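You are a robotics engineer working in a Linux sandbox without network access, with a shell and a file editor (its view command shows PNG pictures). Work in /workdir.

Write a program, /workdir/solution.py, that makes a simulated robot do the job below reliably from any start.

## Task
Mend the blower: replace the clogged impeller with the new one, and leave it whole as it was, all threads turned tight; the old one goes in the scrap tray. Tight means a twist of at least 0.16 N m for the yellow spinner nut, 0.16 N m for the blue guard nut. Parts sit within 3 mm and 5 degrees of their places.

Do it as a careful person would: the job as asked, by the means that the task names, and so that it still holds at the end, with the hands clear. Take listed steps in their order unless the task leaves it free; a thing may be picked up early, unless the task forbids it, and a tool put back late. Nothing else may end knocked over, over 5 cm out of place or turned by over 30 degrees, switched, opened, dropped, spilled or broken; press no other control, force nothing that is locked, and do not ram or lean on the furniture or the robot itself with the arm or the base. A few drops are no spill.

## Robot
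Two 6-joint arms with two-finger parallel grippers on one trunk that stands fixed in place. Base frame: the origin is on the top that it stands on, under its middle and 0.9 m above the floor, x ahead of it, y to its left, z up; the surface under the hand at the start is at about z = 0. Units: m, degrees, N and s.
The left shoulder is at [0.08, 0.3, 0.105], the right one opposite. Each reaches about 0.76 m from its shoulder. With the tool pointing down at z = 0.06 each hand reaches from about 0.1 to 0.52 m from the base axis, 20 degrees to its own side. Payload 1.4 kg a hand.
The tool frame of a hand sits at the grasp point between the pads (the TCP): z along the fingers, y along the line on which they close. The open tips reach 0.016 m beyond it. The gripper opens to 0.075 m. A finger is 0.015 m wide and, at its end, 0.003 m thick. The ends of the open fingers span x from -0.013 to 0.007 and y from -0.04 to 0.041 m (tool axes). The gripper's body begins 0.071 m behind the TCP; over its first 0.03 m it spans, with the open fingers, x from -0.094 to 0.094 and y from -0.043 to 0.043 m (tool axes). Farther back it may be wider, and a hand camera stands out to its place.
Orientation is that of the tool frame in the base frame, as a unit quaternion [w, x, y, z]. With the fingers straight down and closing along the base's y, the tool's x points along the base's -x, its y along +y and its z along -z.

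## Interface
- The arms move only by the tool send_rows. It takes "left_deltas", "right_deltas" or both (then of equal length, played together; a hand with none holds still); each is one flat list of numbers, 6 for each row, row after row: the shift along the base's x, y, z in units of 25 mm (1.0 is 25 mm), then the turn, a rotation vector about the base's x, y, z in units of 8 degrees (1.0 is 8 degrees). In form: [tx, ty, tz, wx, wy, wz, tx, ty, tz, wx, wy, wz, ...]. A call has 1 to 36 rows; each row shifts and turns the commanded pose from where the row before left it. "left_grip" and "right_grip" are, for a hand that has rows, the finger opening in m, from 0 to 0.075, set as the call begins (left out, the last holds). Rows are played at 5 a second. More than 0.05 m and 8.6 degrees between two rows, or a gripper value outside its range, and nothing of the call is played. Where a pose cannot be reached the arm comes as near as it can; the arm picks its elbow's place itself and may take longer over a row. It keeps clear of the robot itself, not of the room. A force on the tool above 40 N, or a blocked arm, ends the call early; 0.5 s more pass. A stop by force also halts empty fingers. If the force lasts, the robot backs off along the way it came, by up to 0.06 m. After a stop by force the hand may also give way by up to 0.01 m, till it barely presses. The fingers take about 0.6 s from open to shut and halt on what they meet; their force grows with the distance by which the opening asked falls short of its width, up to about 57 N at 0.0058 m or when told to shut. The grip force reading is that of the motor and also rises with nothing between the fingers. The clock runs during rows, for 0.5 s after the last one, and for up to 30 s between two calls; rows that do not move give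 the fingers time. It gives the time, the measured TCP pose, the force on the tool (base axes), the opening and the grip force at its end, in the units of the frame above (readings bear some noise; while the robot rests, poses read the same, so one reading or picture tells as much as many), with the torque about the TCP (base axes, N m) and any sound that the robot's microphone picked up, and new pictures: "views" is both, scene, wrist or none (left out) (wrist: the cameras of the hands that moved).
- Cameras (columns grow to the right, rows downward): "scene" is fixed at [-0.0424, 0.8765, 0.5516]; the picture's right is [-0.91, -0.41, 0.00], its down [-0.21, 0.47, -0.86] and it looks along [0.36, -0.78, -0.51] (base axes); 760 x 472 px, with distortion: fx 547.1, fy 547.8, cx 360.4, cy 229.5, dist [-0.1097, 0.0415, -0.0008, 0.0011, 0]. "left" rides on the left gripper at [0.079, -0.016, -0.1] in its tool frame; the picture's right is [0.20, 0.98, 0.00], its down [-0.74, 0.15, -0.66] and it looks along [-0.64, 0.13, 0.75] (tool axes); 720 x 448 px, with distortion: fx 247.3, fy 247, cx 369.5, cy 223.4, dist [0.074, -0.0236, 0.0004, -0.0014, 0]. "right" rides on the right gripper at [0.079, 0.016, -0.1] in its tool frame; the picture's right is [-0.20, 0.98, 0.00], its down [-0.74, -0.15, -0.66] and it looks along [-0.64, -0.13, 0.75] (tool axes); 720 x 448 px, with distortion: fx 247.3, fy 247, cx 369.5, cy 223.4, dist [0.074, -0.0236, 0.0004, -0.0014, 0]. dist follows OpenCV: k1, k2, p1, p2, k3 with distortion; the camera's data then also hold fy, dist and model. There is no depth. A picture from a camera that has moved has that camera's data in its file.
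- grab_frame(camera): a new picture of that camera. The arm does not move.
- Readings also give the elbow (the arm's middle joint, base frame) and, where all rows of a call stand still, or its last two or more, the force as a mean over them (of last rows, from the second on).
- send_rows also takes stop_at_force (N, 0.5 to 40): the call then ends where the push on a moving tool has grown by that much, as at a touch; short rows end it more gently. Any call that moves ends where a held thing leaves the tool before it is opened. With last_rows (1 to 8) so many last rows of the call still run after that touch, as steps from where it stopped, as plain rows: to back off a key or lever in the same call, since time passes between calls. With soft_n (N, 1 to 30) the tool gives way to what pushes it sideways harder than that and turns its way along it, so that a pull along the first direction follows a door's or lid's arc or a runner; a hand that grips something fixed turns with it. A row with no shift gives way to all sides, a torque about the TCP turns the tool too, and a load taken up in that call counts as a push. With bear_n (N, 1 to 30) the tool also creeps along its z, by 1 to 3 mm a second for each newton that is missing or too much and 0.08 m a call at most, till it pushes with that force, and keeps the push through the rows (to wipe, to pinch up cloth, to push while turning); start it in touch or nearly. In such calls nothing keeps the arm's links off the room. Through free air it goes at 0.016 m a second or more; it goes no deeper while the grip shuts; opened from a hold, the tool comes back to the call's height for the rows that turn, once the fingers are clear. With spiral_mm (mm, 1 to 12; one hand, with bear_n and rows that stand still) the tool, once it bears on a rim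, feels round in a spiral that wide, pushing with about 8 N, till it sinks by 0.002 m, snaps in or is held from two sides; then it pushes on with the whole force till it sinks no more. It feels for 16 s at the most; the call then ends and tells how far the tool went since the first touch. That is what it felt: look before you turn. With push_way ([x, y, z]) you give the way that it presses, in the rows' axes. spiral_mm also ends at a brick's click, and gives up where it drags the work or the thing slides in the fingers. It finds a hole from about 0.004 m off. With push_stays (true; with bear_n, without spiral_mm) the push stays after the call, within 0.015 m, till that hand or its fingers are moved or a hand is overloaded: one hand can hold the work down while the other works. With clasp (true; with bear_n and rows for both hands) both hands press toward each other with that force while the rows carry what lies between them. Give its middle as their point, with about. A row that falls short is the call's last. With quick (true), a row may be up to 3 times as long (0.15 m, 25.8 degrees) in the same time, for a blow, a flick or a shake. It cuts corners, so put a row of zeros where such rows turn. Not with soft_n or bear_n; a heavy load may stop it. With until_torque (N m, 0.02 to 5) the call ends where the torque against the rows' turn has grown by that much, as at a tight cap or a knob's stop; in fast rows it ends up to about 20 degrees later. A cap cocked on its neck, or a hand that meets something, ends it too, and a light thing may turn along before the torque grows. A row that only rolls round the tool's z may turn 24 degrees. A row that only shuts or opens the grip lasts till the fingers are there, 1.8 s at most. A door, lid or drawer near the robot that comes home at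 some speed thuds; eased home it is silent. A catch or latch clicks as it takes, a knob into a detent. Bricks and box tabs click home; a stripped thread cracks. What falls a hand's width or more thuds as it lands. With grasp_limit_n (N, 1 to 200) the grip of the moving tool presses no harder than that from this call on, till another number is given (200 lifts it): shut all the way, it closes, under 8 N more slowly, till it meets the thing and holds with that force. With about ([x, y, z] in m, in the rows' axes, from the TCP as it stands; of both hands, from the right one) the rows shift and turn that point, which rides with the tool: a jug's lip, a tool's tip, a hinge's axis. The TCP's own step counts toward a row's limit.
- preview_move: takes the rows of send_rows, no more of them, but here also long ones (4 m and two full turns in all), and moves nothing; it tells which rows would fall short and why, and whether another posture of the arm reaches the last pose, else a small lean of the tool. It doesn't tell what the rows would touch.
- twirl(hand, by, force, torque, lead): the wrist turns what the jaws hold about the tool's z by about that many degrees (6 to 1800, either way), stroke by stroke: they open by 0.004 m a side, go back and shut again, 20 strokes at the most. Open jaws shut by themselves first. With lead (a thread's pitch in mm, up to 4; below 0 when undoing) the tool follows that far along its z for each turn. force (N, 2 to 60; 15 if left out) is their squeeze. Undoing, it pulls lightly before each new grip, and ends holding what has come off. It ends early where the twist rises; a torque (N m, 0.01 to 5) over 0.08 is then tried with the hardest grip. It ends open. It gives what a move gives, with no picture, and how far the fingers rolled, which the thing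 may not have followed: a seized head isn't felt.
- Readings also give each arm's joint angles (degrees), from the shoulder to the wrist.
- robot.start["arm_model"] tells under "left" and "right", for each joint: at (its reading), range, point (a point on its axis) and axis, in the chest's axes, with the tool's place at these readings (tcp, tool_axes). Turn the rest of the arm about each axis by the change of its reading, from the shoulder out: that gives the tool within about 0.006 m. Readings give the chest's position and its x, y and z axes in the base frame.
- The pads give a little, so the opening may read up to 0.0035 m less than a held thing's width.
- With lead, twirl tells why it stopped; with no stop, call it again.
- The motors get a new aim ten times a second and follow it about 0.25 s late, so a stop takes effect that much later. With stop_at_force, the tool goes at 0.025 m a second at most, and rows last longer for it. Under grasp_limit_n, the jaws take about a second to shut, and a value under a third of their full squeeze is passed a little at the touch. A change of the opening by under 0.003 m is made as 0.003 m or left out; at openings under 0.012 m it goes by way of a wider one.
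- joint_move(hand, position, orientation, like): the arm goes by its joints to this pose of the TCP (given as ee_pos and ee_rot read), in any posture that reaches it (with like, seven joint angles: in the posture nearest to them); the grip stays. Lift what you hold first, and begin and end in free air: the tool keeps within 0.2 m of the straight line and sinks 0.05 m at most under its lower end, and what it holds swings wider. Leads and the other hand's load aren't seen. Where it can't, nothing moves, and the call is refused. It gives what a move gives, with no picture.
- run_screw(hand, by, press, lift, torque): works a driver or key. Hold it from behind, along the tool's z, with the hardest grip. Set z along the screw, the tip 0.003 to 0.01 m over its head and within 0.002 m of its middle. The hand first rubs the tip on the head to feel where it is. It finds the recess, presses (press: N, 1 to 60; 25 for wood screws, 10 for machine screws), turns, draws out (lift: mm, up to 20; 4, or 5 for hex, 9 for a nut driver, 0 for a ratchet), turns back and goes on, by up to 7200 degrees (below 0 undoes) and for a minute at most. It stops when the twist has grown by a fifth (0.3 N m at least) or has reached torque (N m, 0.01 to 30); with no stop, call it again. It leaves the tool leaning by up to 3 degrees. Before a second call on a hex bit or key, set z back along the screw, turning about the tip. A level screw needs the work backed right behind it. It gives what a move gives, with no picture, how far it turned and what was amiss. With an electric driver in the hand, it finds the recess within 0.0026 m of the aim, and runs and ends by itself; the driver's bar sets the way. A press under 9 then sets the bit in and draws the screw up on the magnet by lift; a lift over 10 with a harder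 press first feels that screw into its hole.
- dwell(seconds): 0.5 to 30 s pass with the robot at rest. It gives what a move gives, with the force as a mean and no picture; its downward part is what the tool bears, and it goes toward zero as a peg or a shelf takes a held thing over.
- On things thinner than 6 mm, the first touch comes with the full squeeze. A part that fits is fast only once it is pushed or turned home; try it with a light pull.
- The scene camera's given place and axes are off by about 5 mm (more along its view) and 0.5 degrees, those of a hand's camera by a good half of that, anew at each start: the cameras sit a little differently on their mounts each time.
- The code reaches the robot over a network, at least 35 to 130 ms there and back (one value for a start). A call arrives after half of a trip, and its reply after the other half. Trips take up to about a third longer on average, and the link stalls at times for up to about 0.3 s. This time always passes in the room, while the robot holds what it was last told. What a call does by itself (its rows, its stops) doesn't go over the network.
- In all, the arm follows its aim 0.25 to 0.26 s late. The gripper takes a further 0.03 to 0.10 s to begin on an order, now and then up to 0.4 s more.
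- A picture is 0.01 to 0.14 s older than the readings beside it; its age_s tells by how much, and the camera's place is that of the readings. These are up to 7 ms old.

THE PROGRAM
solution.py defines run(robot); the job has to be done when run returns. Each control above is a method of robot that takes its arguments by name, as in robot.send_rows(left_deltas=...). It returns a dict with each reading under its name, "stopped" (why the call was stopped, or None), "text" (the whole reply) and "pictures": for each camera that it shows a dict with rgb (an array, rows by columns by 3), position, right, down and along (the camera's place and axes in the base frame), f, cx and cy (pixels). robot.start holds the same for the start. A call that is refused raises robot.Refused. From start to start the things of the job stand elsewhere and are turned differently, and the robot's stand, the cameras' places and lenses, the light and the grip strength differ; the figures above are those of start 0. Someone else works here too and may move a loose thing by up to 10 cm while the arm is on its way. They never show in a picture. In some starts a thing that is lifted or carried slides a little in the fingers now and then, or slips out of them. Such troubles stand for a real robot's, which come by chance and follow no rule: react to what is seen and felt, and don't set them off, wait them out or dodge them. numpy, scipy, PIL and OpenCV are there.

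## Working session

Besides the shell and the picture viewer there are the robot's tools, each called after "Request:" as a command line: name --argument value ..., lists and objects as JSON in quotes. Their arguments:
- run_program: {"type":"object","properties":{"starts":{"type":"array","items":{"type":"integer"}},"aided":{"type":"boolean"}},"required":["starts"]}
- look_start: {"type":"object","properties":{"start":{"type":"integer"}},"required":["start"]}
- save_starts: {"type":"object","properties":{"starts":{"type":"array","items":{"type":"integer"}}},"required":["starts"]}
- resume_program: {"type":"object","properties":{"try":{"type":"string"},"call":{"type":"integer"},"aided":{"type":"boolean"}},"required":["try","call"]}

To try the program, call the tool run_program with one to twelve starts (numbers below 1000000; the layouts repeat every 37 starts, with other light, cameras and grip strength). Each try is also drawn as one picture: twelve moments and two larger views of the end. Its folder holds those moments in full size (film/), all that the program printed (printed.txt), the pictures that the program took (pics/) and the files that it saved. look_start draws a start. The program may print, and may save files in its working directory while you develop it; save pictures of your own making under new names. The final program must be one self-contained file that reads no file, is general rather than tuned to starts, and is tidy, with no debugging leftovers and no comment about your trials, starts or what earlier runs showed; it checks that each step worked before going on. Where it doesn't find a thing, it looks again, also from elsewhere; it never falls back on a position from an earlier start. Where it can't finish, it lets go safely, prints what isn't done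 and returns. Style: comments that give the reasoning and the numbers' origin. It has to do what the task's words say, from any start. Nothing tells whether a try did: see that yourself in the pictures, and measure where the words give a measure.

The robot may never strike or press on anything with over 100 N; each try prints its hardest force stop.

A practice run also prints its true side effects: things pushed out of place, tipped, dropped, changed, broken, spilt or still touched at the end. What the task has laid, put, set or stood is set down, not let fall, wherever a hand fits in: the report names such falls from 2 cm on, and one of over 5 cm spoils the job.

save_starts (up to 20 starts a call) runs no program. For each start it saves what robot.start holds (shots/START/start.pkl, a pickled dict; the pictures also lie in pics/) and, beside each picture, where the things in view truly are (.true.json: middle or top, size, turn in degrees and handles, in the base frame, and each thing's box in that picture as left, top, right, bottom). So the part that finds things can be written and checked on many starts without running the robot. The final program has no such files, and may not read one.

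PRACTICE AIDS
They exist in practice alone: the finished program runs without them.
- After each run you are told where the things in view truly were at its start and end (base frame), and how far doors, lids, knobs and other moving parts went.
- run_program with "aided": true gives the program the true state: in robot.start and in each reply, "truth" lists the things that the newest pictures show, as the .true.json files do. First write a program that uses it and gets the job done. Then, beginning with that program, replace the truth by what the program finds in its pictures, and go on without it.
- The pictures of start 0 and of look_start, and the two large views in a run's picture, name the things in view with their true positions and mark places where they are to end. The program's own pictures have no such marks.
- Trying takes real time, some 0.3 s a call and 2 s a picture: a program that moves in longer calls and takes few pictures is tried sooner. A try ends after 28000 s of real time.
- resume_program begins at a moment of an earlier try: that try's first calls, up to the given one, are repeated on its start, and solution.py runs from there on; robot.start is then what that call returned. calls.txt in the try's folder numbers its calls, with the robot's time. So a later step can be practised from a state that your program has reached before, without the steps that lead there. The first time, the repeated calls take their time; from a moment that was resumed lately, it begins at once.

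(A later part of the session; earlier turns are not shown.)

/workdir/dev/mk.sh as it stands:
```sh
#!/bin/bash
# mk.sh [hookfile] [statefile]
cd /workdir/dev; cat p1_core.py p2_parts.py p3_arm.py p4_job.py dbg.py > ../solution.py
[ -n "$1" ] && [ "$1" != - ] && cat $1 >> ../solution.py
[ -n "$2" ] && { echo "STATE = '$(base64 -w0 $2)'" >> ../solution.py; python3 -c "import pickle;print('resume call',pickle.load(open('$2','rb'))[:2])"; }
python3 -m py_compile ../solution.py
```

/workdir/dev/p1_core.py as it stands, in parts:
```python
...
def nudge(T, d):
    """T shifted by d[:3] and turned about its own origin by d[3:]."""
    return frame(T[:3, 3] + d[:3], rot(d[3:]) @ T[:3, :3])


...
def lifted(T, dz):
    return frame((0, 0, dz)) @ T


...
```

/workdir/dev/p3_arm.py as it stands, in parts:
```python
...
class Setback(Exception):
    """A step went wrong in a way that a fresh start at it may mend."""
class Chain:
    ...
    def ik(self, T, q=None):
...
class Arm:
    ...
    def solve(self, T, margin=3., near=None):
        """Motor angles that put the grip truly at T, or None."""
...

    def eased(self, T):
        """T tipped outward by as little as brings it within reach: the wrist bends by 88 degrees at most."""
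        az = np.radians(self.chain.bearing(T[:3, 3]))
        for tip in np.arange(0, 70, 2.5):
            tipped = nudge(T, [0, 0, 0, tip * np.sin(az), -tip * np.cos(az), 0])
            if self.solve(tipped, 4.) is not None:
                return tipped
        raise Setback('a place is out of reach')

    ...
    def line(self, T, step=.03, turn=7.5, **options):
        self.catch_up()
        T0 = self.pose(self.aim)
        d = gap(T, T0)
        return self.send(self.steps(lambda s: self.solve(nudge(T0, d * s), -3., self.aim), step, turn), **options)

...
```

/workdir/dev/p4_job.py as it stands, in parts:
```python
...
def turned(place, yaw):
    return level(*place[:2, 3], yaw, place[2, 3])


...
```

```bash
cd /workdir/dev; sed -n 330,620p p4_job.py
```

```text
        arm.load = None
        arm.send([], grip=OPEN, still=1)
        arm.line(lifted(T, .02), step=.015)
        arm.line(arm.eased(lifted(T, .06)), still=1, look=True)

    def put_down(self, part, place):
        arm = self.arm
        arm.line(arm.eased(lifted(place, .007) @ inv(arm.held)), step=.015)
        if not self.lower(place[2, 3] - .015, .002):
            raise Setback(f'there is nothing under the {part.name}')
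        part.place = level(*(arm.pose() @ arm.held)[:2, 3], heading(arm.pose() @ arm.held), place[2, 3])
        self.let_go()

    def park(self, part):
        arm = self.arm
        place = next(self.free_spots(part, inv(arm.held)), None)
        if place is None:
            raise Setback(f'there is no room on the counter for the {part.name}')
        arm.travel(arm.eased(lifted(place, .04) @ inv(arm.held)), still=1, look=True)
        self.see_held()
        self.put_down(part, place)
        self.watch(part)

    def line_up(self, part, yaw, offset=(0, 0)):
        """Brings the held part to just above its stud or shaft, by sight."""
        arm = self.arm

        def goal(height):
            seat = self.survey.where(Survey.BLOWER) @ part.seat
            return level(*seat[:2, 3] + offset, yaw(seat), part.entry + height)

        for height in .025, .004, .003, .003, .003:
            T = goal(height) @ inv(arm.held)
            arm.travel(arm.eased(T) if height > .01 else T)
            arm.settle(.0015 if height > .01 else .0005)
            seen = self.watch(self.blower)
            self.see_held()
            miss = gap(arm.pose() @ arm.held, goal(height))
            if not seen or norm(miss[:2]) > .012:
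                raise Setback('the blower is not where it was')
            if height < .01 and norm(miss[:2]) + np.radians(abs(miss[5])) * STUD * bool(part.symmetry) < .0007:
                break
        arm.line(goal(.002) @ inv(arm.held))

    # ------------------------------------------------------------ nuts

    def yaw(self, T, hold):
        """The yaw of a hand pose on the scale of sweep()."""
        ahead = self.arm.chain.bearing(T[:3, 3]) - heading(hold)
        return ahead + wrap(heading(T @ inv(hold)) - ahead)

    def stroke(self, nut, hold, end, shut=True, rate=22., **options):
        """Swings the hand round the nut's axis to the yaw `end`; a shut hand follows the thread's pitch."""
        arm, place, climb = self.arm, self.seat(nut), shut * PITCH / 360
        arm.bias = np.zeros(6)      # the friction that it made up for now pulls the other way
        arm.catch_up()
        start, angles = self.yaw(arm.pose(arm.aim), hold), [arm.aim]
        for yaw in np.linspace(start, end, int(np.ceil(abs(end - start) / rate)) + 1)[1:]:
            angles.append(arm.solve(lifted(turned(place, yaw), climb * (yaw - start)) @ hold, -8., angles[-1]))
        done = arm.send(angles[1:], grip=0. if shut else OPEN, quick=bool(rate > 7), **options)
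        nut.rise += climb * (self.yaw(arm.pose(), hold) - start)
        return done

    def regrip(self, nut, hold, end):
        """Opens, swings back and centres on the nut again."""
        arm = self.arm
        arm.load = None
        self.stroke(nut, hold, end, shut=False, wait=2, look=True)
        self.watch(self.blower)
        T = turned(self.seat(nut), end) @ hold
        if norm(gap(T, arm.pose())[:3]) > .0012:
            arm.aim = arm.solve(T, -8., arm.aim)
            arm.settle(.0012, 2)

    def is_free(self, nut):
        """Tries a light pull. A nut that is still on its thread takes the blower along, which shows in the pictures."""
        arm, model = self.arm, self.model(self.blower)
        model = model[np.hypot(*(model[:, :2] - nut.seat[:2, 3]).T) > .0135]
        eye = inv(GRIP) @ arm.lens()

        def height(grip):
            T0, J = jacobian(lambda x: nudge(grip, x) @ eye, np.zeros(6), [1e-5] * 3 + [.01] * 3)
            return fit_view(arm.look(), model, T0, J @ spread([.001, .001, .003], [1., 1., .5]) @ J.T + spread(.0001, .03))[0] @ inv(eye)

        arm.look()
        T, low = arm.pose(arm.aim), height(inv(self.survey.where(Survey.BLOWER)) @ arm.pose())
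        T[2, 3] = arm.pose()[2, 3]
        for pull in .004, .007:
            arm.line(lifted(T, pull), still=1, look=True)
            risen = height(lifted(low, pull / 3))[2, 3] - low[2, 3]
            self.pull = risen, arm.pose()[2, 3] - T[2, 3]
            if risen > .0025:
                return True
            if risen < .001 and arm.force[2] < -5:
                break
        arm.line(T)
        return False

    def unscrew(self, nut):
        arm = self.arm
        hold = grasp(nut, self.nut_lean(nut))
        first, last = self.sweep(lifted(self.seat(nut), .008), hold)
        self.approach(nut, lambda place: turned(place, first) @ hold)
        while nut.rise < .012:
            self.stroke(nut, hold, last, wait=2, look=bool(nut.rise > self.TEST - .001))
            self.holding(nut)
            if nut.rise > self.TEST and self.is_free(nut):
                self.turns = nut.rise
                return
            self.regrip(nut, hold, first)
        raise Setback(f'the {nut.name} does not come off')

    TEST = .004

    def start_thread(self, nut):
        arm = self.arm
        for offset in [(0, 0), (0, 0)] + [circle(.0012, 0, 6)[k, :2] for k in (0, 2, 4, 1, 3, 5)]:
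            first, last = self.sweep(lifted(self.survey.where(Survey.BLOWER) @ nut.seat, .012), inv(arm.held))
            self.line_up(nut, lambda seat: last, offset)
            if not self.lower(nut.entry - .008):
                raise Setback(f'the {nut.name} missed its thread')
            arm.look()
            self.watch(self.blower)
            self.see_held()
            nut.rise = (arm.pose(arm.aim) @ arm.held)[2, 3] - nut.seat[2, 3] + .001
            hold = inv(arm.held)
            self.stroke(nut, hold, last - 42, rate=7.)
            self.stroke(nut, hold, first, rate=15., look=True)
            nut.rise = nut.entry - .001 - nut.seat[2, 3] - PITCH * (last - first) / 360
            if not self.is_free(nut):
                nut.fitted = True
                return
            nut.rise = 0.
        raise Setback(f'the {nut.name} does not take its thread')

    def screw_on(self, nut):
        arm, lean = self.arm, self.nut_lean(nut)
        if not nut.fitted:
            if arm.load is not nut:
                self.pick(nut, lean)
                self.lift(nut)
            self.start_thread(nut)
        hold = grasp(nut, lean)
        first, last = self.sweep(lifted(self.seat(nut), .003), hold)
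        for _ in range(40):
            self.regrip(nut, hold, last)
            if not self.stroke(nut, hold, first, rate=7. if nut.rise < .002 else 22., wait=2, until_torque=.1) and self.tighten(nut, hold, first):
                nut.rise = 0.
                return self.let_go()
        raise Setback(f'the {nut.name} does not come tight')

    TWIST = .3

    def tighten(self, nut, hold, first):
        arm = self.arm
        for yaw in np.arange(self.yaw(arm.pose(), hold) - 2, first, -2):
            self.stroke(nut, hold, yaw, rate=7., still=2)
            if arm.moment[2] > self.TWIST:
                return True
        return False

    # ------------------------------------------------------------ the steps

    def get_bearings(self):
        """Finds the blower, learns the nearer arm's errors on it and looks round."""
        survey = self.survey
        for arm in self.arms:       # straight up first: the hands start as low as the blower's top
            arm.line(arm.raised(arm.pose()), still=1, look=True)
            survey.observe_fingers(arm)
        for arm in self.arms:
            self.use(arm)
            arm.travel(next(self.lookouts(arm)), still=1, look=True)
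            survey.observe_fingers(arm)
            if self.watch(self.blower):
                break
        else:
            self.search(self.blower)
        arm = min(self.arms, key=lambda a: norm(a.foot - self.blower.place[:2, 3]))
        self.use(arm)
        self.rest(self.arms[arm is self.arms[0]])
        # Seen from all round, the guard shows up each joint's offset.
        out, views = np.sign(arm.foot[1]), []
        for turn, shift in (-80, 0), (0, .04), (0, -.02), (80, 0):
            p = apply(turned(self.blower.place, arm.chain.bearing(self.blower.place[:3, 3])), (shift, 0, .185))
            arm.travel(arm.facing(p, turn * out), still=1, look=True)
            survey.observe_fingers(arm)
            if survey.observe(arm, self.model(self.blower), Survey.BLOWER, 30) is None and not self.watch(self.blower):
                self.search(self.blower)
            self.blower.place = survey.where(Survey.BLOWER)
        self.watch(self.blower, afresh=False)

    def look_round(self):
        arm, shown = self.arm, {self.new: 0, self.tray: 0}
        lookouts = list(self.lookouts(arm))
        for n, T in enumerate(lookouts[1:]):
            arm.travel(T, still=1, look=True)
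            self.bare |= bare_counter(arm.look(), arm.camera())[0]
            for thing in shown:
                place, score = self.spot(thing)
                if score > shown[thing]:
                    thing.place, shown[thing] = place, score
            if n >= 2:
                self.guard_spot = next(self.free_spots(self.guard, grasp(self.guard, 10)), None)
                if self.guard_spot is not None and shown[self.new] and shown[self.tray] > .4:
                    break

    def take_nut(self, nut):
        if nut.fitted:
            self.unscrew(nut)
            self.lift(nut)
        self.park(nut)

    def lean_for(self, part, *places):
        for lean in range(5, 41, 5):
            if all(next(self.yaws(place, grasp(part, lean), headroom), None) is not None for place, headroom in places):
                return lean
        raise Setback(f'the {part.name} is out of reach')

    def take_guard(self):
        guard = self.guard
        self.guard_yaw = heading(self.seat(guard))
        self.pick(guard, self.lean_for(guard, (self.seat(guard), .025)))
        self.lift(guard)
        self.park(guard)
        self.arm.travel(self.arm.facing(np.r_[self.blower.place[:2, 3], .17]), still=1, look=True)
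        if not self.watch(self.blower, afresh=True):
            self.search(self.blower)

    def scrap_old(self):
        arm, old = self.arm, self.old
        if self.tray.place is None:
            self.search(self.tray)
        leans = [lean for lean in range(5, 41, 5) if next(self.yaws(self.seat(old), grasp(old, lean), .05), None) is not None]
        level_there = [lean for lean in leans if lean >= 15 and next(self.yaws(self.tray.place, grasp(old, lean), 0), None) is not None]
        self.pick(old, level_there[0] if level_there else leans[-1])
        self.lift(old)
        for _ in range(4):
            before = self.tray.place
            yaw = next(self.yaws(before, inv(arm.held), 0), arm.chain.bearing(before[:3, 3]))
            arm.travel(arm.eased(lifted(turned(before, yaw), .06) @ inv(arm.held)), still=1, look=True)
            self.see_held()
            if not self.watch(self.tray):
                self.search(self.tray)
            elif norm(gap(self.tray.place, before)[:2]) < .012:
                break
        self.put_down(old, lifted(turned(self.tray.place, yaw), TRAY_FLOOR))

    def slide_on(self, part, yaw):
        """Lowers the held guard or impeller over its studs or shaft."""
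        arm = self.arm
        for offset in [(0, 0), (0, 0)] + [circle(.0012, 0, 6)[k, :2] for k in (0, 2, 4, 1, 3, 5)]:
            self.line_up(part, yaw, offset)
            seat = part.seat[2, 3]
            met = self.lower(part.entry - .005) or self.lower(seat + .007, .005) or self.lower(seat - .008)
            arm.look()
            self.see_held()
            if met and (arm.pose() @ arm.held)[2, 3] < seat + .003:
                part.fitted = True
                self.let_go()
                return self.watch(self.blower)
            arm.line(lifted(arm.pose(), part.entry + .004 - (arm.pose() @ arm.held)[2, 3]), step=.006)
        raise Setback(f'the {part.name} does not go on')

    def fit_new(self):
        new = self.new
        if new.place is None:
            self.search(new)
        self.pick(new, self.lean_for(new, (new.place, .02), (self.seat(new), .05)))
        self.lift(new)
        yaw = next(self.yaws(self.seat(new), inv(self.arm.held), .05))
        self.slide_on(new, lambda seat: yaw)

    def fit_guard(self):
        guard = self.guard

        def yaw(seat):      # it goes back the way round that it came off
            return self.guard_yaw + wrap(heading(seat) - self.guard_yaw, 180)

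        seat = turned(self.seat(guard), yaw(self.seat(guard)))
        self.pick(guard, self.lean_for(guard, (seat, .025), (guard.place, .02)), lambda T: self.can(seat @ inv(guard.place) @ T))
        self.lift(guard)
        self.slide_on(guard, yaw)

    def steps(self):
        return [(self.get_bearings,), (self.look_round,), (self.take_nut, self.blue[0]), (self.take_nut, self.blue[1]), (self.take_guard,),
                (self.take_nut, self.yellow), (self.scrap_old,), (self.fit_new,), (self.screw_on, self.yellow), (self.fit_guard,),
                (self.screw_on, self.blue[0]), (self.screw_on, self.blue[1]), (lambda: self.rest(self.arm),)]
```

```bash
cd /workdir/dev; cat dbg.py fake.py ana.py lm.py lay.py
```

```text
# ======== dev harness
import pickle, traceback, time, zlib, base64
LOG = []
NOTES = open('notes.txt', 'w')
np.set_printoptions(linewidth=250, suppress=True, precision=4)
BASE = [0]
def say(*a):
    print('#%d t=%.0f' % (len(LOG) - 1 + BASE[0], LOG[-1]['clock']), *a, file=NOTES, flush=True)
def pack(r):
    r = dict(r); r['pictures'] = {k: {**v, 'rgb': cv2.imencode('.png', v['rgb'])[1]} for k, v in r.get('pictures', {}).items()}
    return r
class Rec:
    def __init__(s, robot):
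        s.robot = robot; s.start = robot.start; s.Refused = robot.Refused; LOG.append(pack(robot.start))
    def __getattr__(s, name):
        def f(**k):
            r = getattr(s.robot, name)(**k); e = pack(r); e['call'] = (name, k); LOG.append(e); return r
        return f
def extra(r):
    std = ('clock', 'left_', 'right_', 'chest', 'left joints', 'right joints', 'truth', 'stops so far')
    return ' | '.join(l for l in r.get('text', '').split('\n') if l and not l.startswith(std))
MM = [1000, 1000, 1000, 1, 1, 1]
def v1(v): return '[' + ' '.join('%.1f' % x for x in v) + ']'
def truth(r, name): return [t for t in r.get('truth', []) if name in t['name'] and 'centre' in t]
def caller():
    import sys
    f, n = sys._getframe(2), []
    while f and len(n) < 3:
        c = f.f_code.co_name
        if c not in ('send', 'note', 'f', 'w', 'run', 'look', 'line', 'swing', '<lambda>'): n.append(c)
        f = f.f_back
    return '<'.join(n[:2])
_note = Arm.note
def note(s, reply):
    _note(s, reply)
    LOG[-1]['dbg'] = dict(side=s.side, q=s.q, sent=getattr(s, 'sent', None), aim=getattr(s, 'aim', None), bias=s.bias, errors=s.errors, mount=s.mount, pose=s.pose(), tcp=s.tcp, held=s.held if s.load else None, load=s.load and s.load.name)
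    if hasattr(s, 'aim'):
        a = s; say(caller(), a.side[0], v1(a.pose()[:3, 3] * 1000), 'y%.0f l%.0f' % (heading(a.pose()), np.degrees(np.arccos(min(1, -a.pose()[2, 2])))), 'miss', v1(gap(a.pose(), a.pose(a.aim)) * MM), 'F', v1(a.force), 'Mz %.2f' % a.moment[2], 'w%.1f' % (a.width * 1000), 'P' if a.picture else '', extra(a.reply))
Arm.note = note
def wrapm(cls, name, after):
    g = getattr(cls, name)
    def w(s, *a, **k):
        r = g(s, *a, **k); after(s, r, *a, **k); return r
    setattr(cls, name, w)
def last(s): return 'share %.2f n %d chi %.0f ' % s.last[:3] + v1(s.last[3] * MM)
def o1(s, T, arm, model, slot, *a, **k):
    LOG[-1].setdefault('fits', []).append((model, T, s.x.copy(), slot))
    say('     obs', 'ok' if T is not None else 'FAIL', last(s), v1(s.x[slot] * [1000, 1000, 1, 1000]))
wrapm(Survey, 'observe', o1)
wrapm(Survey, 'observe_fingers', lambda s, r, arm: say('     fingers', r, last(s), 'err', v1(arm.errors * ([1] * 6 + [1000] * 6 + [1] * 3))))
def tr(j, thing, P):
    name = {'blower': 'yellow' if j.yellow.fitted else 'spare', 'blue nut': 'blue', 'yellow nut': 'yellow', 'guard': 'inlet'}.get(thing.name, thing.name)
    t = truth(j.arm.reply, name)
    if not t or P is None: return ''
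    t = min(t, key=lambda t: norm(np.array(t['centre'][:2]) - P[:2, 3]))
    c = apply(P, (0, 0, t['size'][2] / 2)) if name != 'spare' else apply(P, (0, .0105, .064))
    return 'est-truth ' + v1((c - t['centre']) * 1000) + ' yaw %.0f/%.0f tilt %s' % (heading(P), t['yaw'], t['tilt'])
wrapm(Job, 'spot', lambda j, r, thing, *a: say('     spot', thing.name, None if r[0] is None else v1(np.r_[r[0][:2, 3] * 1000, heading(r[0])]), '%.2f' % r[1], tr(j, thing, r[0])))
wrapm(Job, 'watch', lambda j, r, thing, **k: say('     watch', thing.name, r, tr(j, j.blower if thing.fitted else thing, (j.blower if thing.fitted else thing).place)))
def o2(j, r):
    a = j.arm; P = a.pose() @ a.held; LOG[-1]['held'] = a.held
    say('     held', last(j.survey), 'to seat', v1(gap(P, j.survey.where(Survey.BLOWER) @ a.load.seat) * MM), 'tilt %.1f' % np.degrees(np.arccos(min(1, P[2, 2]))), tr(j, a.load, P))
wrapm(Job, 'see_held', o2)
wrapm(Job, 'is_free', lambda j, r, nut: say('     is_free', r, 'rise %.2f' % (nut.rise * 1000), v1(np.array(j.pull) * 1000)))
def freeze(job):
    keep = [(a.robot, a.reply, a.picture) for a in job.arms]
    for a in job.arms: a.robot = a.reply = a.picture = None
    class P(pickle.Pickler):
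        def persistent_id(s, o):
            if isinstance(o, type) and o.__name__ in globals() and o is globals()[o.__name__] and o.__module__ == Job.__module__: return o.__name__
            if isinstance(o, np.ndarray): return next((n for n in ('NUT', 'GUARD', 'IMPELLER', 'TRAY') if globals()[n] is o), None)
    import io; f = io.BytesIO(); P(f).dump(job)
    for a, k in zip(job.arms, keep): a.robot, a.reply, a.picture = k
    return zlib.compress(f.getvalue())
def thaw(data, robot):
    class U(pickle.Unpickler):
        def persistent_load(s, n): return globals()[n]
    import io; job = U(io.BytesIO(zlib.decompress(data))).load()
    for a in job.arms: a.robot = robot; a.reply = robot.start
    return job
STATE = None
def mark(job, i):
    open('state_%02d.bin' % i, 'wb').write(pickle.dumps((i, len(LOG) - 1 + BASE[0], freeze(job))))
def hook(job, i): pass
def run(robot):
    try:
        robot = Rec(robot); first = 0
        if STATE:
            first, BASE[0], data = pickle.loads(base64.b64decode(STATE)); job = thaw(data, robot)
        else: job = Job(robot)
        for i, (f, *a) in list(enumerate(job.steps()))[first:]:
            mark(job, i); say('=====', i, getattr(f, '__name__', ''), *[p.name for p in a])
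            if hook(job, i): break
            f(*a)
        say('===== end'); print('ran to the end', LOG[-1]['clock'])
    except Exception: say(traceback.format_exc()); print('step', i, traceback.format_exc()[-150:])
    finally: pickle.dump(LOG, open('log.pkl', 'wb'))
# dry run against a kinematic stand-in with stubbed vision, to catch plain errors and planning failures
import sys,pickle,numpy as np,importlib.util,os,time,cv2,traceback
sys.path.insert(0,'/workdir/dev'); from lay import things
os.makedirs('/tmp/fk',exist_ok=True); os.chdir('/tmp/fk')
sp=importlib.util.spec_from_file_location('s','/workdir/solution.py'); m=importlib.util.module_from_spec(sp); sys.modules['s']=m; sp.loader.exec_module(m)
J={}
class Fake:
    class Refused(Exception): pass
    def __init__(s,n):
        s.start=pickle.load(open(f'/workdir/shots/{n}/start.pkl','rb'))
        for p in s.start['pictures'].values(): p['rgb']=p['rgb'][:8,:8].copy()
        s.r=dict(s.start); s.T={}; s.C={}; s.M={}; s.t=0; s.q={}; s.pics=0; s.low=1
        for h in('left','right'):
            s.T[h]=m.frame(s.r[h+'_ee_pos'],m.Rotation.from_quat(np.roll(s.r[h+'_ee_rot'],-1)).as_matrix()); s.C[h]=m.Chain(s.r['arm_model'][h],np.array(s.r['chest position'])); s.M[h]=m.inv(s.T[h])@m.Picture(s.r['pictures'][h]).T; s.q[h]=s.C[h].ik(s.T[h])
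    def send_rows(s,**k):
        r=dict(s.r); r['pictures']={}; r['stopped']=None; r['text']=''; job=J['job']
        for h in('left','right'):
            if h+'_deltas' not in k: continue
            R=np.reshape(k[h+'_deltas'],(-1,6))*([.025]*3+[8]*3); assert 1<=len(R)<=36; s.t+=len(R)*.2+.6; f=3 if k.get('quick') else 1
            for d in R:
                assert m.norm(d[:3])<.05*f and m.norm(d[3:])<8.6*f,d
                s.T[h]=m.nudge(s.T[h],d)
            T=s.T[h].copy(); a=job.arm; r[h+'_wrist_force']=[0,0,0]; r[h+'_moment']=[0,0,0]
            if h+'_grip' in k: r[h+'_gripper_width']=max(k[h+'_grip'],.024)
            if a.load and a.side==h and not a.load.fitted and 'lower' in [f.name for f in traceback.extract_stack()]:
                P=T@m.GRIP@a.held; on=m.norm(P[:2,3]-job.blower.place[:2,3])<.11
                z=(a.load.entry-.001 if a.load.model is m.NUT else a.load.seat[2,3]) if on else 0
                pen=max(0,z-P[2,3]); T[2,3]+=pen; r[h+'_wrist_force']=[0,0,pen*2500]
            nut=[p for p in job.parts if p.fitted and p.rise<0]
            if nut:
                r[h+'_moment']=[0,0,.4]
                if 'until_torque' in k: r['stopped']='torque'; s.T[h]=T
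            q=s.q[h]=s.C[h].ik(T,s.q[h]) if s.C[h].ik(T,s.q[h]) is not None else s.C[h].ik(T); r[h+'_ee_pos']=T[:3,3].tolist(); r[h+'_ee_rot']=np.roll(m.Rotation.from_matrix(T[:3,:3]).as_quat(),1).tolist(); r[h+'_joint angles']=np.insert(q,2,0).tolist()
            if 'views' in k: s.pics+=1; c=T@s.M[h]; r['pictures'][h]={**s.start['pictures'][h],'position':c[:3,3],'right':c[:3,0],'down':c[:3,1],'along':c[:3,2]}
        r['clock']=s.t; s.r=r; return r
def go(n):
    TT=things(n); tt={t['name']:t for t in TT if 'centre' in t}; lv=lambda n:m.level(*tt[n]['centre'][:2],tt[n]['yaw'])
    G=m.GRID; bare=((G[...,0]>-.075)&(np.abs(G[...,1])<.69)&(G[...,0]<.54)).astype(np.uint8)
    for t in TT:
        if 'corners' in t: cv2.fillPoly(bare,[np.array([m.cell(np.array(c)) for c in t['corners']])],0)
    for y in(.3,-.3): cv2.rectangle(bare,m.cell(np.array([.02,y-.105])),m.cell(np.array([.1,y+.105])),0,-1)
    cv2.rectangle(bare,m.cell(np.array([-.1,-.2])),m.cell(np.array([.08,.2])),0,-1)
    m.bare_counter=lambda *a:(bare>0,bare>=0)
    init=m.Job.__init__
    def i2(s,r): init(s,r); J['job']=s
    m.Job.__init__=i2
    def spot(s,t,z=0): return lv({'blower':'grey inlet guard'}.get(t.name,t.name)),1
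    def watch(s,t,**k):
        s.arm.look(); t=s.blower if t.fitted else t
        if t.place is None: t.place=spot(s,t)[0]
        if t is s.blower: s.survey.expect(s.survey.BLOWER,t.place,0,0)
        return True
    m.Job.spot=spot; m.Job.watch=watch; m.Job.see_held=lambda s:s.arm.look(); m.Survey.observe=lambda *a:np.eye(4); m.Survey.observe_fingers=lambda *a:True
    def is_free(s,nut): s.arm.line(m.lifted(s.arm.pose(),.004),still=1,look=True); s.arm.line(m.lifted(s.arm.pose(),-.004)); return nut.fitted and nut.rise>.0059
    m.Job.is_free=is_free
    m.LOG.clear(); t=time.time(); f=Fake(n); m.NOTES=open(f'notes{n}.txt','w'); print(n,end=' '); m.run(f); j=J['job']; m.Job.__init__=init
    print('   cpu %.0f sim %.0f calls %d pics %d'%(time.time()-t,f.t,len(m.LOG),f.pics),'spots',[np.round(p.place[:2,3],2).tolist() for p in j.parts[:4] if p.place is not None],flush=True)
for n in sys.argv[1:]: go(int(n))
import sys,pickle,glob,numpy as np,cv2,importlib.util,io,os
np.set_printoptions(linewidth=200,suppress=True,precision=2)
src=''.join(open(f).read() for f in sorted(glob.glob('/workdir/dev/p[0-9]_*.py')))
exec(src,globals())
def load(run):
    L=pickle.load(open(glob.glob(f'/workdir/runs/{run}/log.pkl')[0],'rb'))
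    return L
def pic(r,side=None):
    side=side or r['dbg']['side']; d=dict(r['pictures'][side])
    if d['rgb'].ndim!=3: d['rgb']=cv2.imdecode(d['rgb'],1)
    return Picture(d)
def cam(r):
    d=r['dbg']; return d['pose']@inv(GRIP)@nudge(d['mount'],d['errors'][9:])
def blower(L,i):
    for r in L[i::-1]:
        if 'fits' in r: return level(*r['fits'][-1][2][30:33])
def overlay(p,M,T,sc=2,im=None,col=(0,255,0),only=True):
    if im is None: im=cv2.resize(p.rgb[...,::-1],None,fx=sc,fy=sc,interpolation=cv2.INTER_CUBIC)
    if M.shape[1]>3: u,n,ok=outline(p,M,T)
    else: u=p.project(M,T); ok=np.ones(len(u),bool)
    for v,o in zip(u,ok):
        if np.abs(v).max()<3000 and (o or not only): cv2.circle(im,tuple(np.round(((v+0.5)*sc-0.5)*8).astype(int)),8,col if o else (0,0,255),-1,cv2.LINE_AA,3)
    return im
def top(p,T,z,half=.125,res=.0003,c=(0,0)):
    a=np.arange(-half,half,res); X,Y=np.meshgrid(a+c[0],-a+c[1]); u=p.project(np.stack([X,Y,X*0+z],-1),T).astype(np.float32)
    return cv2.remap(p.rgb[...,::-1],u[...,0],u[...,1],cv2.INTER_CUBIC)
def gam(im,g=.55): return (255*(im/255.)**g).astype(np.uint8)
def sheet(ims,cols,name='m.jpg'):
    ims=list(ims)
    while len(ims)%cols: ims.append(ims[0]*0)
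    cv2.imwrite('/workdir/dev/'+name,np.vstack([np.hstack(ims[i:i+cols]) for i in range(0,len(ims),cols)]),[1,92])
import sys,cv2,numpy as np,pickle,glob
# lm.py run cols scale idx[:cam] ...
run,cols,sc=sys.argv[1],int(sys.argv[2]),float(sys.argv[3]); ims=[]
L=pickle.load(open(glob.glob(f'/workdir/runs/{run}*/log.pkl')[0],'rb'))
A=sys.argv[4:] or [f'{i}:{c}' for i,r in enumerate(L) for c in r.get('pictures',{}) if i]
for a in A:
    i,_,c=a.partition(':'); P=L[int(i)]['pictures']; c=c or [k for k in P if k!='scene'][0]
    im=P[c]['rgb']; im=(im if im.ndim==3 else cv2.imdecode(im,1))[...,::-1].copy(); im=cv2.resize(im,(int(720*sc),int(448*sc)),interpolation=cv2.INTER_AREA if sc<1 else cv2.INTER_CUBIC)
    cv2.putText(im,a,(4,16),0,0.55,(0,255,255),2); ims.append(im)
while len(ims)%cols: ims.append(ims[0]*0)
cv2.imwrite('/workdir/dev/m.jpg',np.vstack([np.hstack(ims[i:i+cols]) for i in range(0,len(ims),cols)]),[1,92])
import json,glob,numpy as np,cv2
def things(s):
    T={}
    for f in glob.glob(f'/workdir/shots/{s}/pics/*.true.json'):
        for t in json.load(open(f))['things']: T[t['name'],tuple(t.get('centre',t.get('top',[0])))]=t
    return list(T.values())
if __name__=='__main__':
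  ims=[]
  for s in range(37):
    im=np.full((230,300,3),255,np.uint8); px=lambda x,y:(int(150-y*240),int(200-x*240))
    for y in(.3,-.3):
        cv2.circle(im,px(.06,y),int(.44*240),(200,255,200),1); cv2.circle(im,px(.06,y),10,(0,0,0),-1)
    cv2.circle(im,px(0,0),8,(0,0,0),-1)
    for t in things(s):
        n=t['name']; c=t.get('centre',t.get('top'))
        col={'new impeller':(0,160,0),'scrap tray':(0,0,255),'blue guard nut':(255,0,0),'spare hood blower':(0,0,0)}.get(n,(150,150,150))
        if 'corners' in t: cv2.polylines(im,[np.array([px(*p[:2]) for p in t['corners']])],True,(255,180,100)); continue
        if 'size' not in t or n in('clogged impeller','yellow spinner nut','grey inlet guard'): continue
        a=np.radians(t.get('yaw',0)); R=np.array([[np.cos(a),-np.sin(a)],[np.sin(a),np.cos(a)]])
        cv2.polylines(im,[np.array([px(*(c[:2]+R@(np.array(k)*t['size'][:2]/2))) for k in((1,1),(1,-1),(-1,-1),(-1,1))])],True,col)
    cv2.putText(im,str(s),(3,15),0,.5,(0,0,0)); im[-1]=0; im[:,-1]=0; ims.append(im)
  ims+=[ims[0]*0]*5
  cv2.imwrite('m.png',np.vstack([np.hstack(ims[i:i+6]) for i in range(0,42,6)]))
```

```bash
cd /workdir/dev; ./mk.sh; python3 fake.py 0 2>&1 | tail -5; tail -42 /tmp/fk/notes0.txt | cut -c1-170
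```

```text
0 step 8 *(self.chain.limits + [.7, -.7]).T))
                              ~~^~~~~~~~~~~
TypeError: unsupported operand type(s) for +: 'NoneType' and 'float'

   cpu 4 sim 556 calls 293 pics 120 spots [[0.36, 0.28], [0.14, 0.02], [0.18, 0.58], [0.41, 0.23]]
#268 t=471 is_free<start_thread l [284.0 121.0 104.8] y-159 l0 miss [-0.0 0.0 -0.0 -0.0 -0.0 -0.0] F [0.0 0.0 0.0] Mz 0.00 w24.0 P 
#269 t=472 is_free<start_thread l [284.0 121.0 100.8] y-159 l0 miss [-0.0 0.0 -0.0 -0.0 -0.0 -0.0] F [0.0 0.0 0.0] Mz 0.00 w24.0  
#270 t=475 stroke<regrip l [284.0 121.0 102.8] y81 l0 miss [-0.0 -0.0 -0.0 -0.0 -0.0 -0.0] F [0.0 0.0 0.0] Mz 0.00 w42.0 P 
#271 t=478 stroke<screw_on l [284.0 121.0 102.2] y-159 l0 miss [0.0 0.0 -0.0 -0.0 -0.0 0.0] F [0.0 0.0 0.0] Mz 0.00 w24.0  
#272 t=481 stroke<regrip l [284.0 121.0 102.2] y81 l0 miss [-0.0 -0.0 -0.0 -0.0 -0.0 -0.0] F [0.0 0.0 0.0] Mz 0.00 w42.0 P 
#273 t=484 stroke<screw_on l [284.0 121.0 101.5] y-159 l0 miss [0.0 0.0 -0.0 -0.0 -0.0 0.0] F [0.0 0.0 0.0] Mz 0.00 w24.0  
#274 t=488 stroke<regrip l [284.0 121.0 101.5] y81 l0 miss [-0.0 -0.0 -0.0 -0.0 -0.0 -0.0] F [0.0 0.0 0.0] Mz 0.00 w42.0 P 
#275 t=491 stroke<screw_on l [284.0 121.0 100.8] y-159 l0 miss [0.0 0.0 -0.0 -0.0 -0.0 0.0] F [0.0 0.0 0.0] Mz 0.00 w24.0  
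#276 t=494 stroke<regrip l [284.0 121.0 100.8] y81 l0 miss [-0.0 -0.0 -0.0 -0.0 -0.0 -0.0] F [0.0 0.0 0.0] Mz 0.00 w42.0 P 
#277 t=497 stroke<screw_on l [284.0 121.0 100.2] y-159 l0 miss [0.0 0.0 -0.0 -0.0 -0.0 0.0] F [0.0 0.0 0.0] Mz 0.00 w24.0  
#278 t=500 stroke<regrip l [284.0 121.0 100.2] y81 l0 miss [-0.0 -0.0 -0.0 -0.0 -0.0 -0.0] F [0.0 0.0 0.0] Mz 0.00 w42.0 P 
#279 t=504 stroke<screw_on l [284.0 121.0 99.5] y-159 l0 miss [0.0 0.0 -0.0 -0.0 -0.0 0.0] F [0.0 0.0 0.0] Mz 0.00 w24.0  
#280 t=507 stroke<regrip l [284.0 121.0 99.5] y81 l0 miss [-0.0 -0.0 -0.0 -0.0 -0.0 -0.0] F [0.0 0.0 0.0] Mz 0.00 w42.0 P 
#281 t=510 stroke<screw_on l [284.0 121.0 98.8] y-159 l0 miss [0.0 0.0 -0.0 -0.0 -0.0 0.0] F [0.0 0.0 0.0] Mz 0.00 w24.0  
#282 t=513 stroke<regrip l [284.0 121.0 98.8] y81 l0 miss [-0.0 -0.0 -0.0 -0.0 -0.0 -0.0] F [0.0 0.0 0.0] Mz 0.00 w42.0 P 
#283 t=521 stroke<screw_on l [284.0 121.0 98.2] y-152 l0 miss [-0.0 -0.0 0.0 -0.0 -0.0 6.9] F [0.0 0.0 0.0] Mz 0.00 w24.0  
#284 t=522 stroke<screw_on l [284.0 121.0 98.2] y-159 l0 miss [-0.0 0.0 -0.0 0.0 -0.0 0.0] F [0.0 0.0 0.0] Mz 0.00 w24.0  
#285 t=525 stroke<regrip l [284.0 121.0 98.2] y81 l0 miss [-0.0 -0.0 -0.0 -0.0 -0.0 -0.0] F [0.0 0.0 0.0] Mz 0.00 w42.0 P 
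#286 t=533 stroke<screw_on l [284.0 121.0 97.5] y-152 l0 miss [-0.0 -0.0 0.0 -0.0 -0.0 6.9] F [0.0 0.0 0.0] Mz 0.00 w24.0  
#287 t=534 stroke<screw_on l [284.0 121.0 97.5] y-159 l0 miss [-0.0 0.0 -0.0 0.0 -0.0 0.0] F [0.0 0.0 0.0] Mz 0.00 w24.0  
#288 t=537 stroke<regrip l [284.0 121.0 97.5] y81 l0 miss [-0.0 -0.0 -0.0 -0.0 -0.0 -0.0] F [0.0 0.0 0.0] Mz 0.00 w42.0 P 
#289 t=545 stroke<screw_on l [284.0 121.0 96.9] y-152 l0 miss [-0.0 -0.0 0.0 -0.0 -0.0 6.9] F [0.0 0.0 0.0] Mz 0.00 w24.0  
#290 t=545 stroke<screw_on l [284.0 121.0 96.8] y-159 l0 miss [-0.0 0.0 -0.0 0.0 -0.0 0.0] F [0.0 0.0 0.0] Mz 0.00 w24.0  
#291 t=549 stroke<regrip l [284.0 121.0 96.8] y81 l0 miss [-0.0 -0.0 -0.0 -0.0 -0.0 -0.0] F [0.0 0.0 0.0] Mz 0.40 w42.0 P 
#292 t=556 stroke<screw_on l [284.0 121.0 96.2] y-152 l0 miss [-0.0 -0.0 0.0 -0.0 -0.0 6.9] F [0.0 0.0 0.0] Mz 0.40 w24.0  
#292 t=556 Traceback (most recent call last):
  File "/workdir/solution.py", line 1386, in run
    f(*a)
    ~^^^^
  File "/workdir/solution.py", line 1150, in screw_on
    if not self.stroke(nut, hold, first, rate=7. if nut.rise < .002 else 22., wait=2, until_torque=.1) and self.tighten(nut, hold, first):
                                                                                                           ~~~~~~~~~~~~^^^^^^^^^^^^^^^^^^
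  File "/workdir/solution.py", line 1160, in tighten
    self.stroke(nut, hold, yaw, rate=7., still=2)
    ~~~~~~~~~~~^^^^^^^^^^^^^^^^^^^^^^^^^^^^^^^^^^
  File "/workdir/solution.py", line 1063, in stroke
    done = arm.send(angles[1:], grip=0. if shut else OPEN, quick=bool(rate > 7), **options)
  File "/workdir/solution.py", line 507, in send
    T = self.chain.fk(np.clip(q + self.bias, *(self.chain.limits + [.7, -.7]).T))
                              ~~^~~~~~~~~~~
TypeError: unsupported operand type(s) for +: 'NoneType' and 'float'
```

```bash
cd /workdir/dev; python3 - <<'E'
s=open('fake.py').read()
s=s.replace("                s.T[h]=m.nudge(s.T[h],d)\n","                s.T[h]=m.nudge(s.T[h],d); q=s.C[h].ik(s.T[h],s.q[h]); s.q[h]=s.q[h] if q is None else q\n")
open('fake.py','w').write(s)
E
python3 fake.py 0 16 9 27 30 34 2>&1 | cut -c1-200 | grep -v '^ *[~^]*$'; tail -22 /tmp/fk/notes30.txt | cut -c1-170
```

```text
0 step 10 e "/workdir/solution.py", line 1153, in screw_on
    raise Setback(f'the {nut.name} does not come tight')
s.Setback: the blue nut does not come tight
   cpu 6 sim 978 calls 432 pics 176 spots [[0.36, 0.28], [0.14, 0.02], [0.18, 0.58], [0.41, 0.23]]
16 step 10 e "/workdir/solution.py", line 1153, in screw_on
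    raise Setback(f'the {nut.name} does not come tight')
s.Setback: the blue nut does not come tight
   cpu 7 sim 994 calls 431 pics 174 spots [[0.37, -0.05], [0.33, 0.02], [0.43, -0.18], [0.26, 0.06]]
9 step 10 e "/workdir/solution.py", line 1153, in screw_on
    raise Setback(f'the {nut.name} does not come tight')
s.Setback: the blue nut does not come tight
   cpu 6 sim 924 calls 441 pics 183 spots [[0.31, 0.32], [0.27, 0.52], [0.18, 0.06], [0.26, 0.28]]
27 step 10 e "/workdir/solution.py", line 1153, in screw_on
    raise Setback(f'the {nut.name} does not come tight')
s.Setback: the blue nut does not come tight
   cpu 6 sim 923 calls 441 pics 183 spots [[0.36, 0.3], [0.29, 0.27], [0.18, 0.05], [0.43, 0.29]]
30 step 6   File "/workdir/solution.py", line 535, in steps
    raise Setback('a pose on the way is out of reach')
s.Setback: a pose on the way is out of reach
   cpu 3 sim 402 calls 207 pics 91 spots [[0.13, 0.03], [0.4, -0.23], [0.1, -0.58], [0.44, -0.16]]
34 step 6   File "/workdir/solution.py", line 535, in steps
    raise Setback('a pose on the way is out of reach')
s.Setback: a pose on the way is out of reach
   cpu 4 sim 410 calls 219 pics 98 spots [[0.17, 0.02], [0.24, 0.01], [0.41, -0.18], [0.31, -0.04]]
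#205 t=401 let_go<put_down r [410.0 133.0 30.0] y51 l25 miss [-0.0 -0.0 0.0 0.0 -0.0 -0.0] F [0.0 0.0 0.0] Mz 0.00 w24.0  
#206 t=402 let_go<put_down r [410.0 133.0 30.0] y51 l25 miss [-0.0 -0.0 0.0 0.0 -0.0 -0.0] F [0.0 0.0 0.0] Mz 0.00 w42.0  
#206 t=402 Traceback (most recent call last):
  File "/workdir/solution.py", line 1386, in run
    f(*a)
    ~^^^^
  File "/workdir/solution.py", line 1249, in scrap_old
    self.put_down(old, lifted(turned(self.tray.place, yaw), TRAY_FLOOR))
    ~~~~~~~~~~~~~^^^^^^^^^^^^^^^^^^^^^^^^^^^^^^^^^^^^^^^^^^^^^^^^^^^^^^^
  File "/workdir/solution.py", line 1015, in put_down
    self.let_go()
    ~~~~~~~~~~~^^
  File "/workdir/solution.py", line 1006, in let_go
    arm.line(lifted(T, .02), step=.015)
    ~~~~~~~~^^^^^^^^^^^^^^^^^^^^^^^^^^^
  File "/workdir/solution.py", line 554, in line
    return self.send(self.steps(lambda s: self.solve(nudge(T0, d * s), -3., self.aim), step, turn), **options)
                     ~~~~~~~~~~^^^^^^^^^^^^^^^^^^^^^^^^^^^^^^^^^^^^^^^^^^^^^^^^^^^^^^^^^^^^^^^^^^^
  File "/workdir/solution.py", line 535, in steps
    raise Setback('a pose on the way is out of reach')
s.Setback: a pose on the way is out of reach
```

```bash
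cd /workdir/dev; python3 - <<'E'
s=open('fake.py').read()
s=s.replace("            for d in R:\n","            if 'until_torque' in k and [p for p in job.parts if p.fitted and p.rise<0]: R=R[:4]\n            for d in R:\n")
open('fake.py','w').write(s)
s=open('p4_job.py').read()
s=s.replace("        arm.line(lifted(T, .02), step=.015)\n        arm.line(arm.eased(lifted(T, .06)), still=1, look=True)","        arm.line(arm.eased(lifted(T, .02), 0.), step=.015)\n        arm.line(arm.eased(lifted(T, .06)), still=1, look=True)")
s=s.replace("""            angles.append(arm.solve(lifted(turned(place, yaw), climb * (yaw - start)) @ hold, -8., angles[-1]))
""","""            angles.append(arm.solve(lifted(turned(place, yaw), climb * (yaw - start)) @ hold, -8., angles[-1]))
            if angles[-1] is None:
                raise Setback(f'the hand cannot swing round the {nut.name}')
""")
open('p4_job.py','w').write(s)
s=open('p3_arm.py').read()
s=s.replace("    def eased(self, T):","    def eased(self, T, margin=4.):").replace("if self.solve(tipped, 4.) is not None:","if self.solve(tipped, margin) is not None:")
open('p3_arm.py','w').write(s)
E
./mk.sh; python3 fake.py $(seq 0 36) 2>&1 | grep -E '^[0-9]+ |Setback|Error' | cut -c1-100 | tr '\n' ';'
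```

```text
0 ran to the end 865.7999999999971;1 ran to the end 862.1999999999988;2 ran to the end 873.3999999999994;3 ran to the end 836.7999999999978;4 ran to the end 861.5999999999977;5 ran to the end 884.1999999999992;6 ran to the end 864.9999999999992;7 ran to the end 861.3999999999987;8 ran to the end 868.9999999999976;9 ran to the end 872.7999999999986;10 step 11 e "/workdir/solution.py", line 1155, in screw_on;    raise Setback(f'the {nut.name} does not come tight');s.Setback: the blue nut does not come tight;11 ran to the end 863.1999999999991;12 ran to the end 860.5999999999992;13 ran to the end 844.5999999999989;14 ran to the end 865.3999999999979;15 ran to the end 862.8;16 ran to the end 855.7999999999985;17 ran to the end 887.7999999999981;18 ran to the end 850.7999999999977;19 ran to the end 852.5999999999998;20 ran to the end 880.7999999999989;21 ran to the end 844.3999999999987;22 ran to the end 851.7999999999979;23 step 11 e "/workdir/solution.py", line 1155, in screw_on;    raise Setback(f'the {nut.name} does not come tight');s.Setback: the blue nut does not come tight;24 ran to the end 865.9999999999974;25 ran to the end 838.3999999999986;26 step 11 e "/workdir/solution.py", line 1155, in screw_on;    raise Setback(f'the {nut.name} does not come tight');s.Setback: the blue nut does not come tight;27 ran to the end 872.7999999999996;28 ran to the end 848.1999999999996;29 ran to the end 874.5999999999996;30 ran to the end 874.1999999999994;31 ran to the end 843.5999999999991;32 ran to the end 854.3999999999994;33 ran to the end 854.1999999999995;34 ran to the end 870.7999999999985;35 ran to the end 856.7999999999987;36 ran to the end 885.1999999999973;
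```

```bash
cd /workdir/dev; grep -n -A14 '===== 11' /tmp/fk/notes23.txt | cut -c1-150; tail -14 /tmp/fk/notes23.txt | cut -c1-150; grep -c . /tmp/fk/notes23.txt; grep -A400 '===== 11' /tmp/fk/notes23.txt | sed -n 28,50p | cut -c1-120
```

```text
414:#402 t=745 ===== 11 screw_on blue nut
415-#403 t=751 travel<approach r [252.0 -234.0 200.0] y-40 l15 miss [-0.0 0.0 -0.0 0.0 -0.0 -0.0] F [0.0 0.0 0.0] Mz 0.00 w42.0  
416-#404 t=752 travel<approach r [252.0 -234.0 72.5] y-41 l0 miss [0.0 -0.0 -0.0 0.0 -0.0 -0.0] F [0.0 0.0 0.0] Mz 0.00 w42.0 P 
417-#405 t=753 travel<approach r [252.0 -234.0 34.5] y-41 l0 miss [-0.0 -0.0 -0.0 0.0 -0.0 -0.0] F [0.0 0.0 0.0] Mz 0.00 w42.0 P 
418-#406 t=754 approach<pick r [252.0 -234.0 12.5] y-41 l0 miss [-0.0 -0.0 -0.0 0.0 -0.0 -0.0] F [0.0 0.0 0.0] Mz 0.00 w42.0  
419-#407 t=755 pick<screw_on r [252.0 -234.0 12.5] y-41 l0 miss [-0.0 -0.0 -0.0 0.0 -0.0 -0.0] F [0.0 0.0 0.0] Mz 0.00 w24.0  
420-#408 t=756 lift<screw_on r [252.0 -234.0 37.5] y-41 l0 miss [-0.0 -0.0 -0.0 0.0 -0.0 -0.0] F [0.0 0.0 0.0] Mz 0.00 w24.0 P 
421-#409 t=758 travel<line_up r [252.0 -234.0 200.0] y-40 l15 miss [0.0 -0.0 -0.0 0.0 -0.0 -0.0] F [0.0 0.0 0.0] Mz 0.00 w24.0  
422-#410 t=761 travel<line_up r [359.3 -223.2 200.0] y14 l13 miss [-0.0 0.0 -0.0 -0.0 0.0 -0.0] F [0.0 0.0 0.0] Mz 0.00 w24.0  
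423-#411 t=762 travel<line_up r [359.3 -223.2 165.5] y14 l8 miss [-0.0 -0.0 -0.0 0.0 -0.0 -0.0] F [0.0 0.0 0.0] Mz 0.00 w24.0  
424-#412 t=763 watch<line_up r [359.3 -223.2 165.5] y14 l8 miss [-0.0 -0.0 -0.0 0.0 -0.0 -0.0] F [0.0 0.0 0.0] Mz 0.00 w24.0 P 
425-#413 t=764 travel<line_up r [359.3 -223.2 144.5] y14 l0 miss [-0.0 -0.0 -0.0 0.0 -0.0 -0.0] F [0.0 0.0 0.0] Mz 0.00 w24.0  
426-#414 t=764 watch<line_up r [359.3 -223.2 144.5] y14 l0 miss [-0.0 -0.0 -0.0 0.0 -0.0 -0.0] F [0.0 0.0 0.0] Mz 0.00 w24.0 P 
427-#415 t=765 line_up<start_thread r [359.3 -223.2 142.5] y14 l0 miss [-0.0 -0.0 -0.0 -0.0 0.0 0.0] F [0.0 0.0 0.0] Mz 0.00 w24.0  
428-#416 t=766 lower<start_thread r [359.3 -223.2 141.0] y14 l0 miss [-0.0 -0.0 -0.0 -0.0 0.0 0.0] F [0.0 0.0 0.0] Mz 0.00 w24.0  
#499 t=865 stroke<regrip r [359.3 -223.2 139.5] y14 l0 miss [-0.0 -0.0 -0.0 0.0 -0.0 -0.0] F [0.0 0.0 0.0] Mz 0.00 w42.0 P 
#500 t=866 stroke<screw_on r [359.3 -223.2 139.5] y14 l0 miss [-0.0 -0.0 -0.0 0.0 -0.0 -0.0] F [0.0 0.0 0.0] Mz 0.00 w24.0  
#501 t=867 stroke<regrip r [359.3 -223.2 139.5] y14 l0 miss [-0.0 -0.0 -0.0 0.0 -0.0 -0.0] F [0.0 0.0 0.0] Mz 0.00 w42.0 P 
#502 t=869 stroke<screw_on r [359.3 -223.2 139.5] y14 l0 miss [-0.0 -0.0 -0.0 0.0 -0.0 -0.0] F [0.0 0.0 0.0] Mz 0.00 w24.0  
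#503 t=870 stroke<regrip r [359.3 -223.2 139.5] y14 l0 miss [-0.0 -0.0 -0.0 0.0 -0.0 -0.0] F [0.0 0.0 0.0] Mz 0.00 w42.0 P 
#504 t=871 stroke<screw_on r [359.3 -223.2 139.5] y14 l0 miss [-0.0 -0.0 -0.0 0.0 -0.0 -0.0] F [0.0 0.0 0.0] Mz 0.00 w24.0  
#504 t=871 Traceback (most recent call last):
  File "/workdir/solution.py", line 1388, in run
    f(*a)
    ~^^^^
  File "/workdir/solution.py", line 1155, in screw_on
    raise Setback(f'the {nut.name} does not come tight')
s.Setback: the blue nut does not come tight

523
#429 t=781 stroke<regrip r [359.3 -223.2 139.5] y14 l0 miss [-0.0 -0.0 -0.0 0.0 -0.0 -0.0] F [0.0 0.0 0.0] Mz 0.00 w42.0
#430 t=782 stroke<screw_on r [359.3 -223.2 139.5] y14 l0 miss [-0.0 -0.0 -0.0 0.0 -0.0 -0.0] F [0.0 0.0 0.0] Mz 0.00 w24
#431 t=783 stroke<regrip r [359.3 -223.2 139.5] y14 l0 miss [-0.0 -0.0 -0.0 0.0 -0.0 -0.0] F [0.0 0.0 0.0] Mz 0.00 w42.0
#432 t=785 stroke<screw_on r [359.3 -223.2 139.5] y14 l0 miss [-0.0 -0.0 -0.0 0.0 -0.0 -0.0] F [0.0 0.0 0.0] Mz 0.00 w24
#433 t=786 stroke<regrip r [359.3 -223.2 139.5] y14 l0 miss [-0.0 -0.0 -0.0 0.0 -0.0 -0.0] F [0.0 0.0 0.0] Mz 0.00 w42.0
#434 t=787 stroke<screw_on r [359.3 -223.2 139.5] y14 l0 miss [-0.0 -0.0 -0.0 0.0 -0.0 -0.0] F [0.0 0.0 0.0] Mz 0.00 w24
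#435 t=788 stroke<regrip r [359.3 -223.2 139.5] y14 l0 miss [-0.0 -0.0 -0.0 0.0 -0.0 -0.0] F [0.0 0.0 0.0] Mz 0.00 w42.0
#436 t=789 stroke<screw_on r [359.3 -223.2 139.5] y14 l0 miss [-0.0 -0.0 -0.0 0.0 -0.0 -0.0] F [0.0 0.0 0.0] Mz 0.00 w24
#437 t=791 stroke<regrip r [359.3 -223.2 139.5] y14 l0 miss [-0.0 -0.0 -0.0 0.0 -0.0 -0.0] F [0.0 0.0 0.0] Mz 0.00 w42.0
#438 t=792 stroke<screw_on r [359.3 -223.2 139.5] y14 l0 miss [-0.0 -0.0 -0.0 0.0 -0.0 -0.0] F [0.0 0.0 0.0] Mz 0.00 w24
#439 t=793 stroke<regrip r [359.3 -223.2 139.5] y14 l0 miss [-0.0 -0.0 -0.0 0.0 -0.0 -0.0] F [0.0 0.0 0.0] Mz 0.00 w42.0
#440 t=794 stroke<screw_on r [359.3 -223.2 139.5] y14 l0 miss [-0.0 -0.0 -0.0 0.0 -0.0 -0.0] F [0.0 0.0 0.0] Mz 0.00 w24
#441 t=795 stroke<regrip r [359.3 -223.2 139.5] y14 l0 miss [-0.0 -0.0 -0.0 0.0 -0.0 -0.0] F [0.0 0.0 0.0] Mz 0.00 w42.0
#442 t=797 stroke<screw_on r [359.3 -223.2 139.5] y14 l0 miss [-0.0 -0.0 -0.0 0.0 -0.0 -0.0] F [0.0 0.0 0.0] Mz 0.00 w24
#443 t=798 stroke<regrip r [359.3 -223.2 139.5] y14 l0 miss [-0.0 -0.0 -0.0 0.0 -0.0 -0.0] F [0.0 0.0 0.0] Mz 0.00 w42.0
#444 t=799 stroke<screw_on r [359.3 -223.2 139.5] y14 l0 miss [-0.0 -0.0 -0.0 0.0 -0.0 -0.0] F [0.0 0.0 0.0] Mz 0.00 w24
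#445 t=800 stroke<regrip r [359.3 -223.2 139.5] y14 l0 miss [-0.0 -0.0 -0.0 0.0 -0.0 -0.0] F [0.0 0.0 0.0] Mz 0.00 w42.0
#446 t=801 stroke<screw_on r [359.3 -223.2 139.5] y14 l0 miss [-0.0 -0.0 -0.0 0.0 -0.0 -0.0] F [0.0 0.0 0.0] Mz 0.00 w24
#447 t=803 stroke<regrip r [359.3 -223.2 139.5] y14 l0 miss [-0.0 -0.0 -0.0 0.0 -0.0 -0.0] F [0.0 0.0 0.0] Mz 0.00 w42.0
#448 t=804 stroke<screw_on r [359.3 -223.2 139.5] y14 l0 miss [-0.0 -0.0 -0.0 0.0 -0.0 -0.0] F [0.0 0.0 0.0] Mz 0.00 w24
#449 t=805 stroke<regrip r [359.3 -223.2 139.5] y14 l0 miss [-0.0 -0.0 -0.0 0.0 -0.0 -0.0] F [0.0 0.0 0.0] Mz 0.00 w42.0
#450 t=806 stroke<screw_on r [359.3 -223.2 139.5] y14 l0 miss [-0.0 -0.0 -0.0 0.0 -0.0 -0.0] F [0.0 0.0 0.0] Mz 0.00 w24
#451 t=807 stroke<regrip r [359.3 -223.2 139.5] y14 l0 miss [-0.0 -0.0 -0.0 0.0 -0.0 -0.0] F [0.0 0.0 0.0] Mz 0.00 w42.0
```

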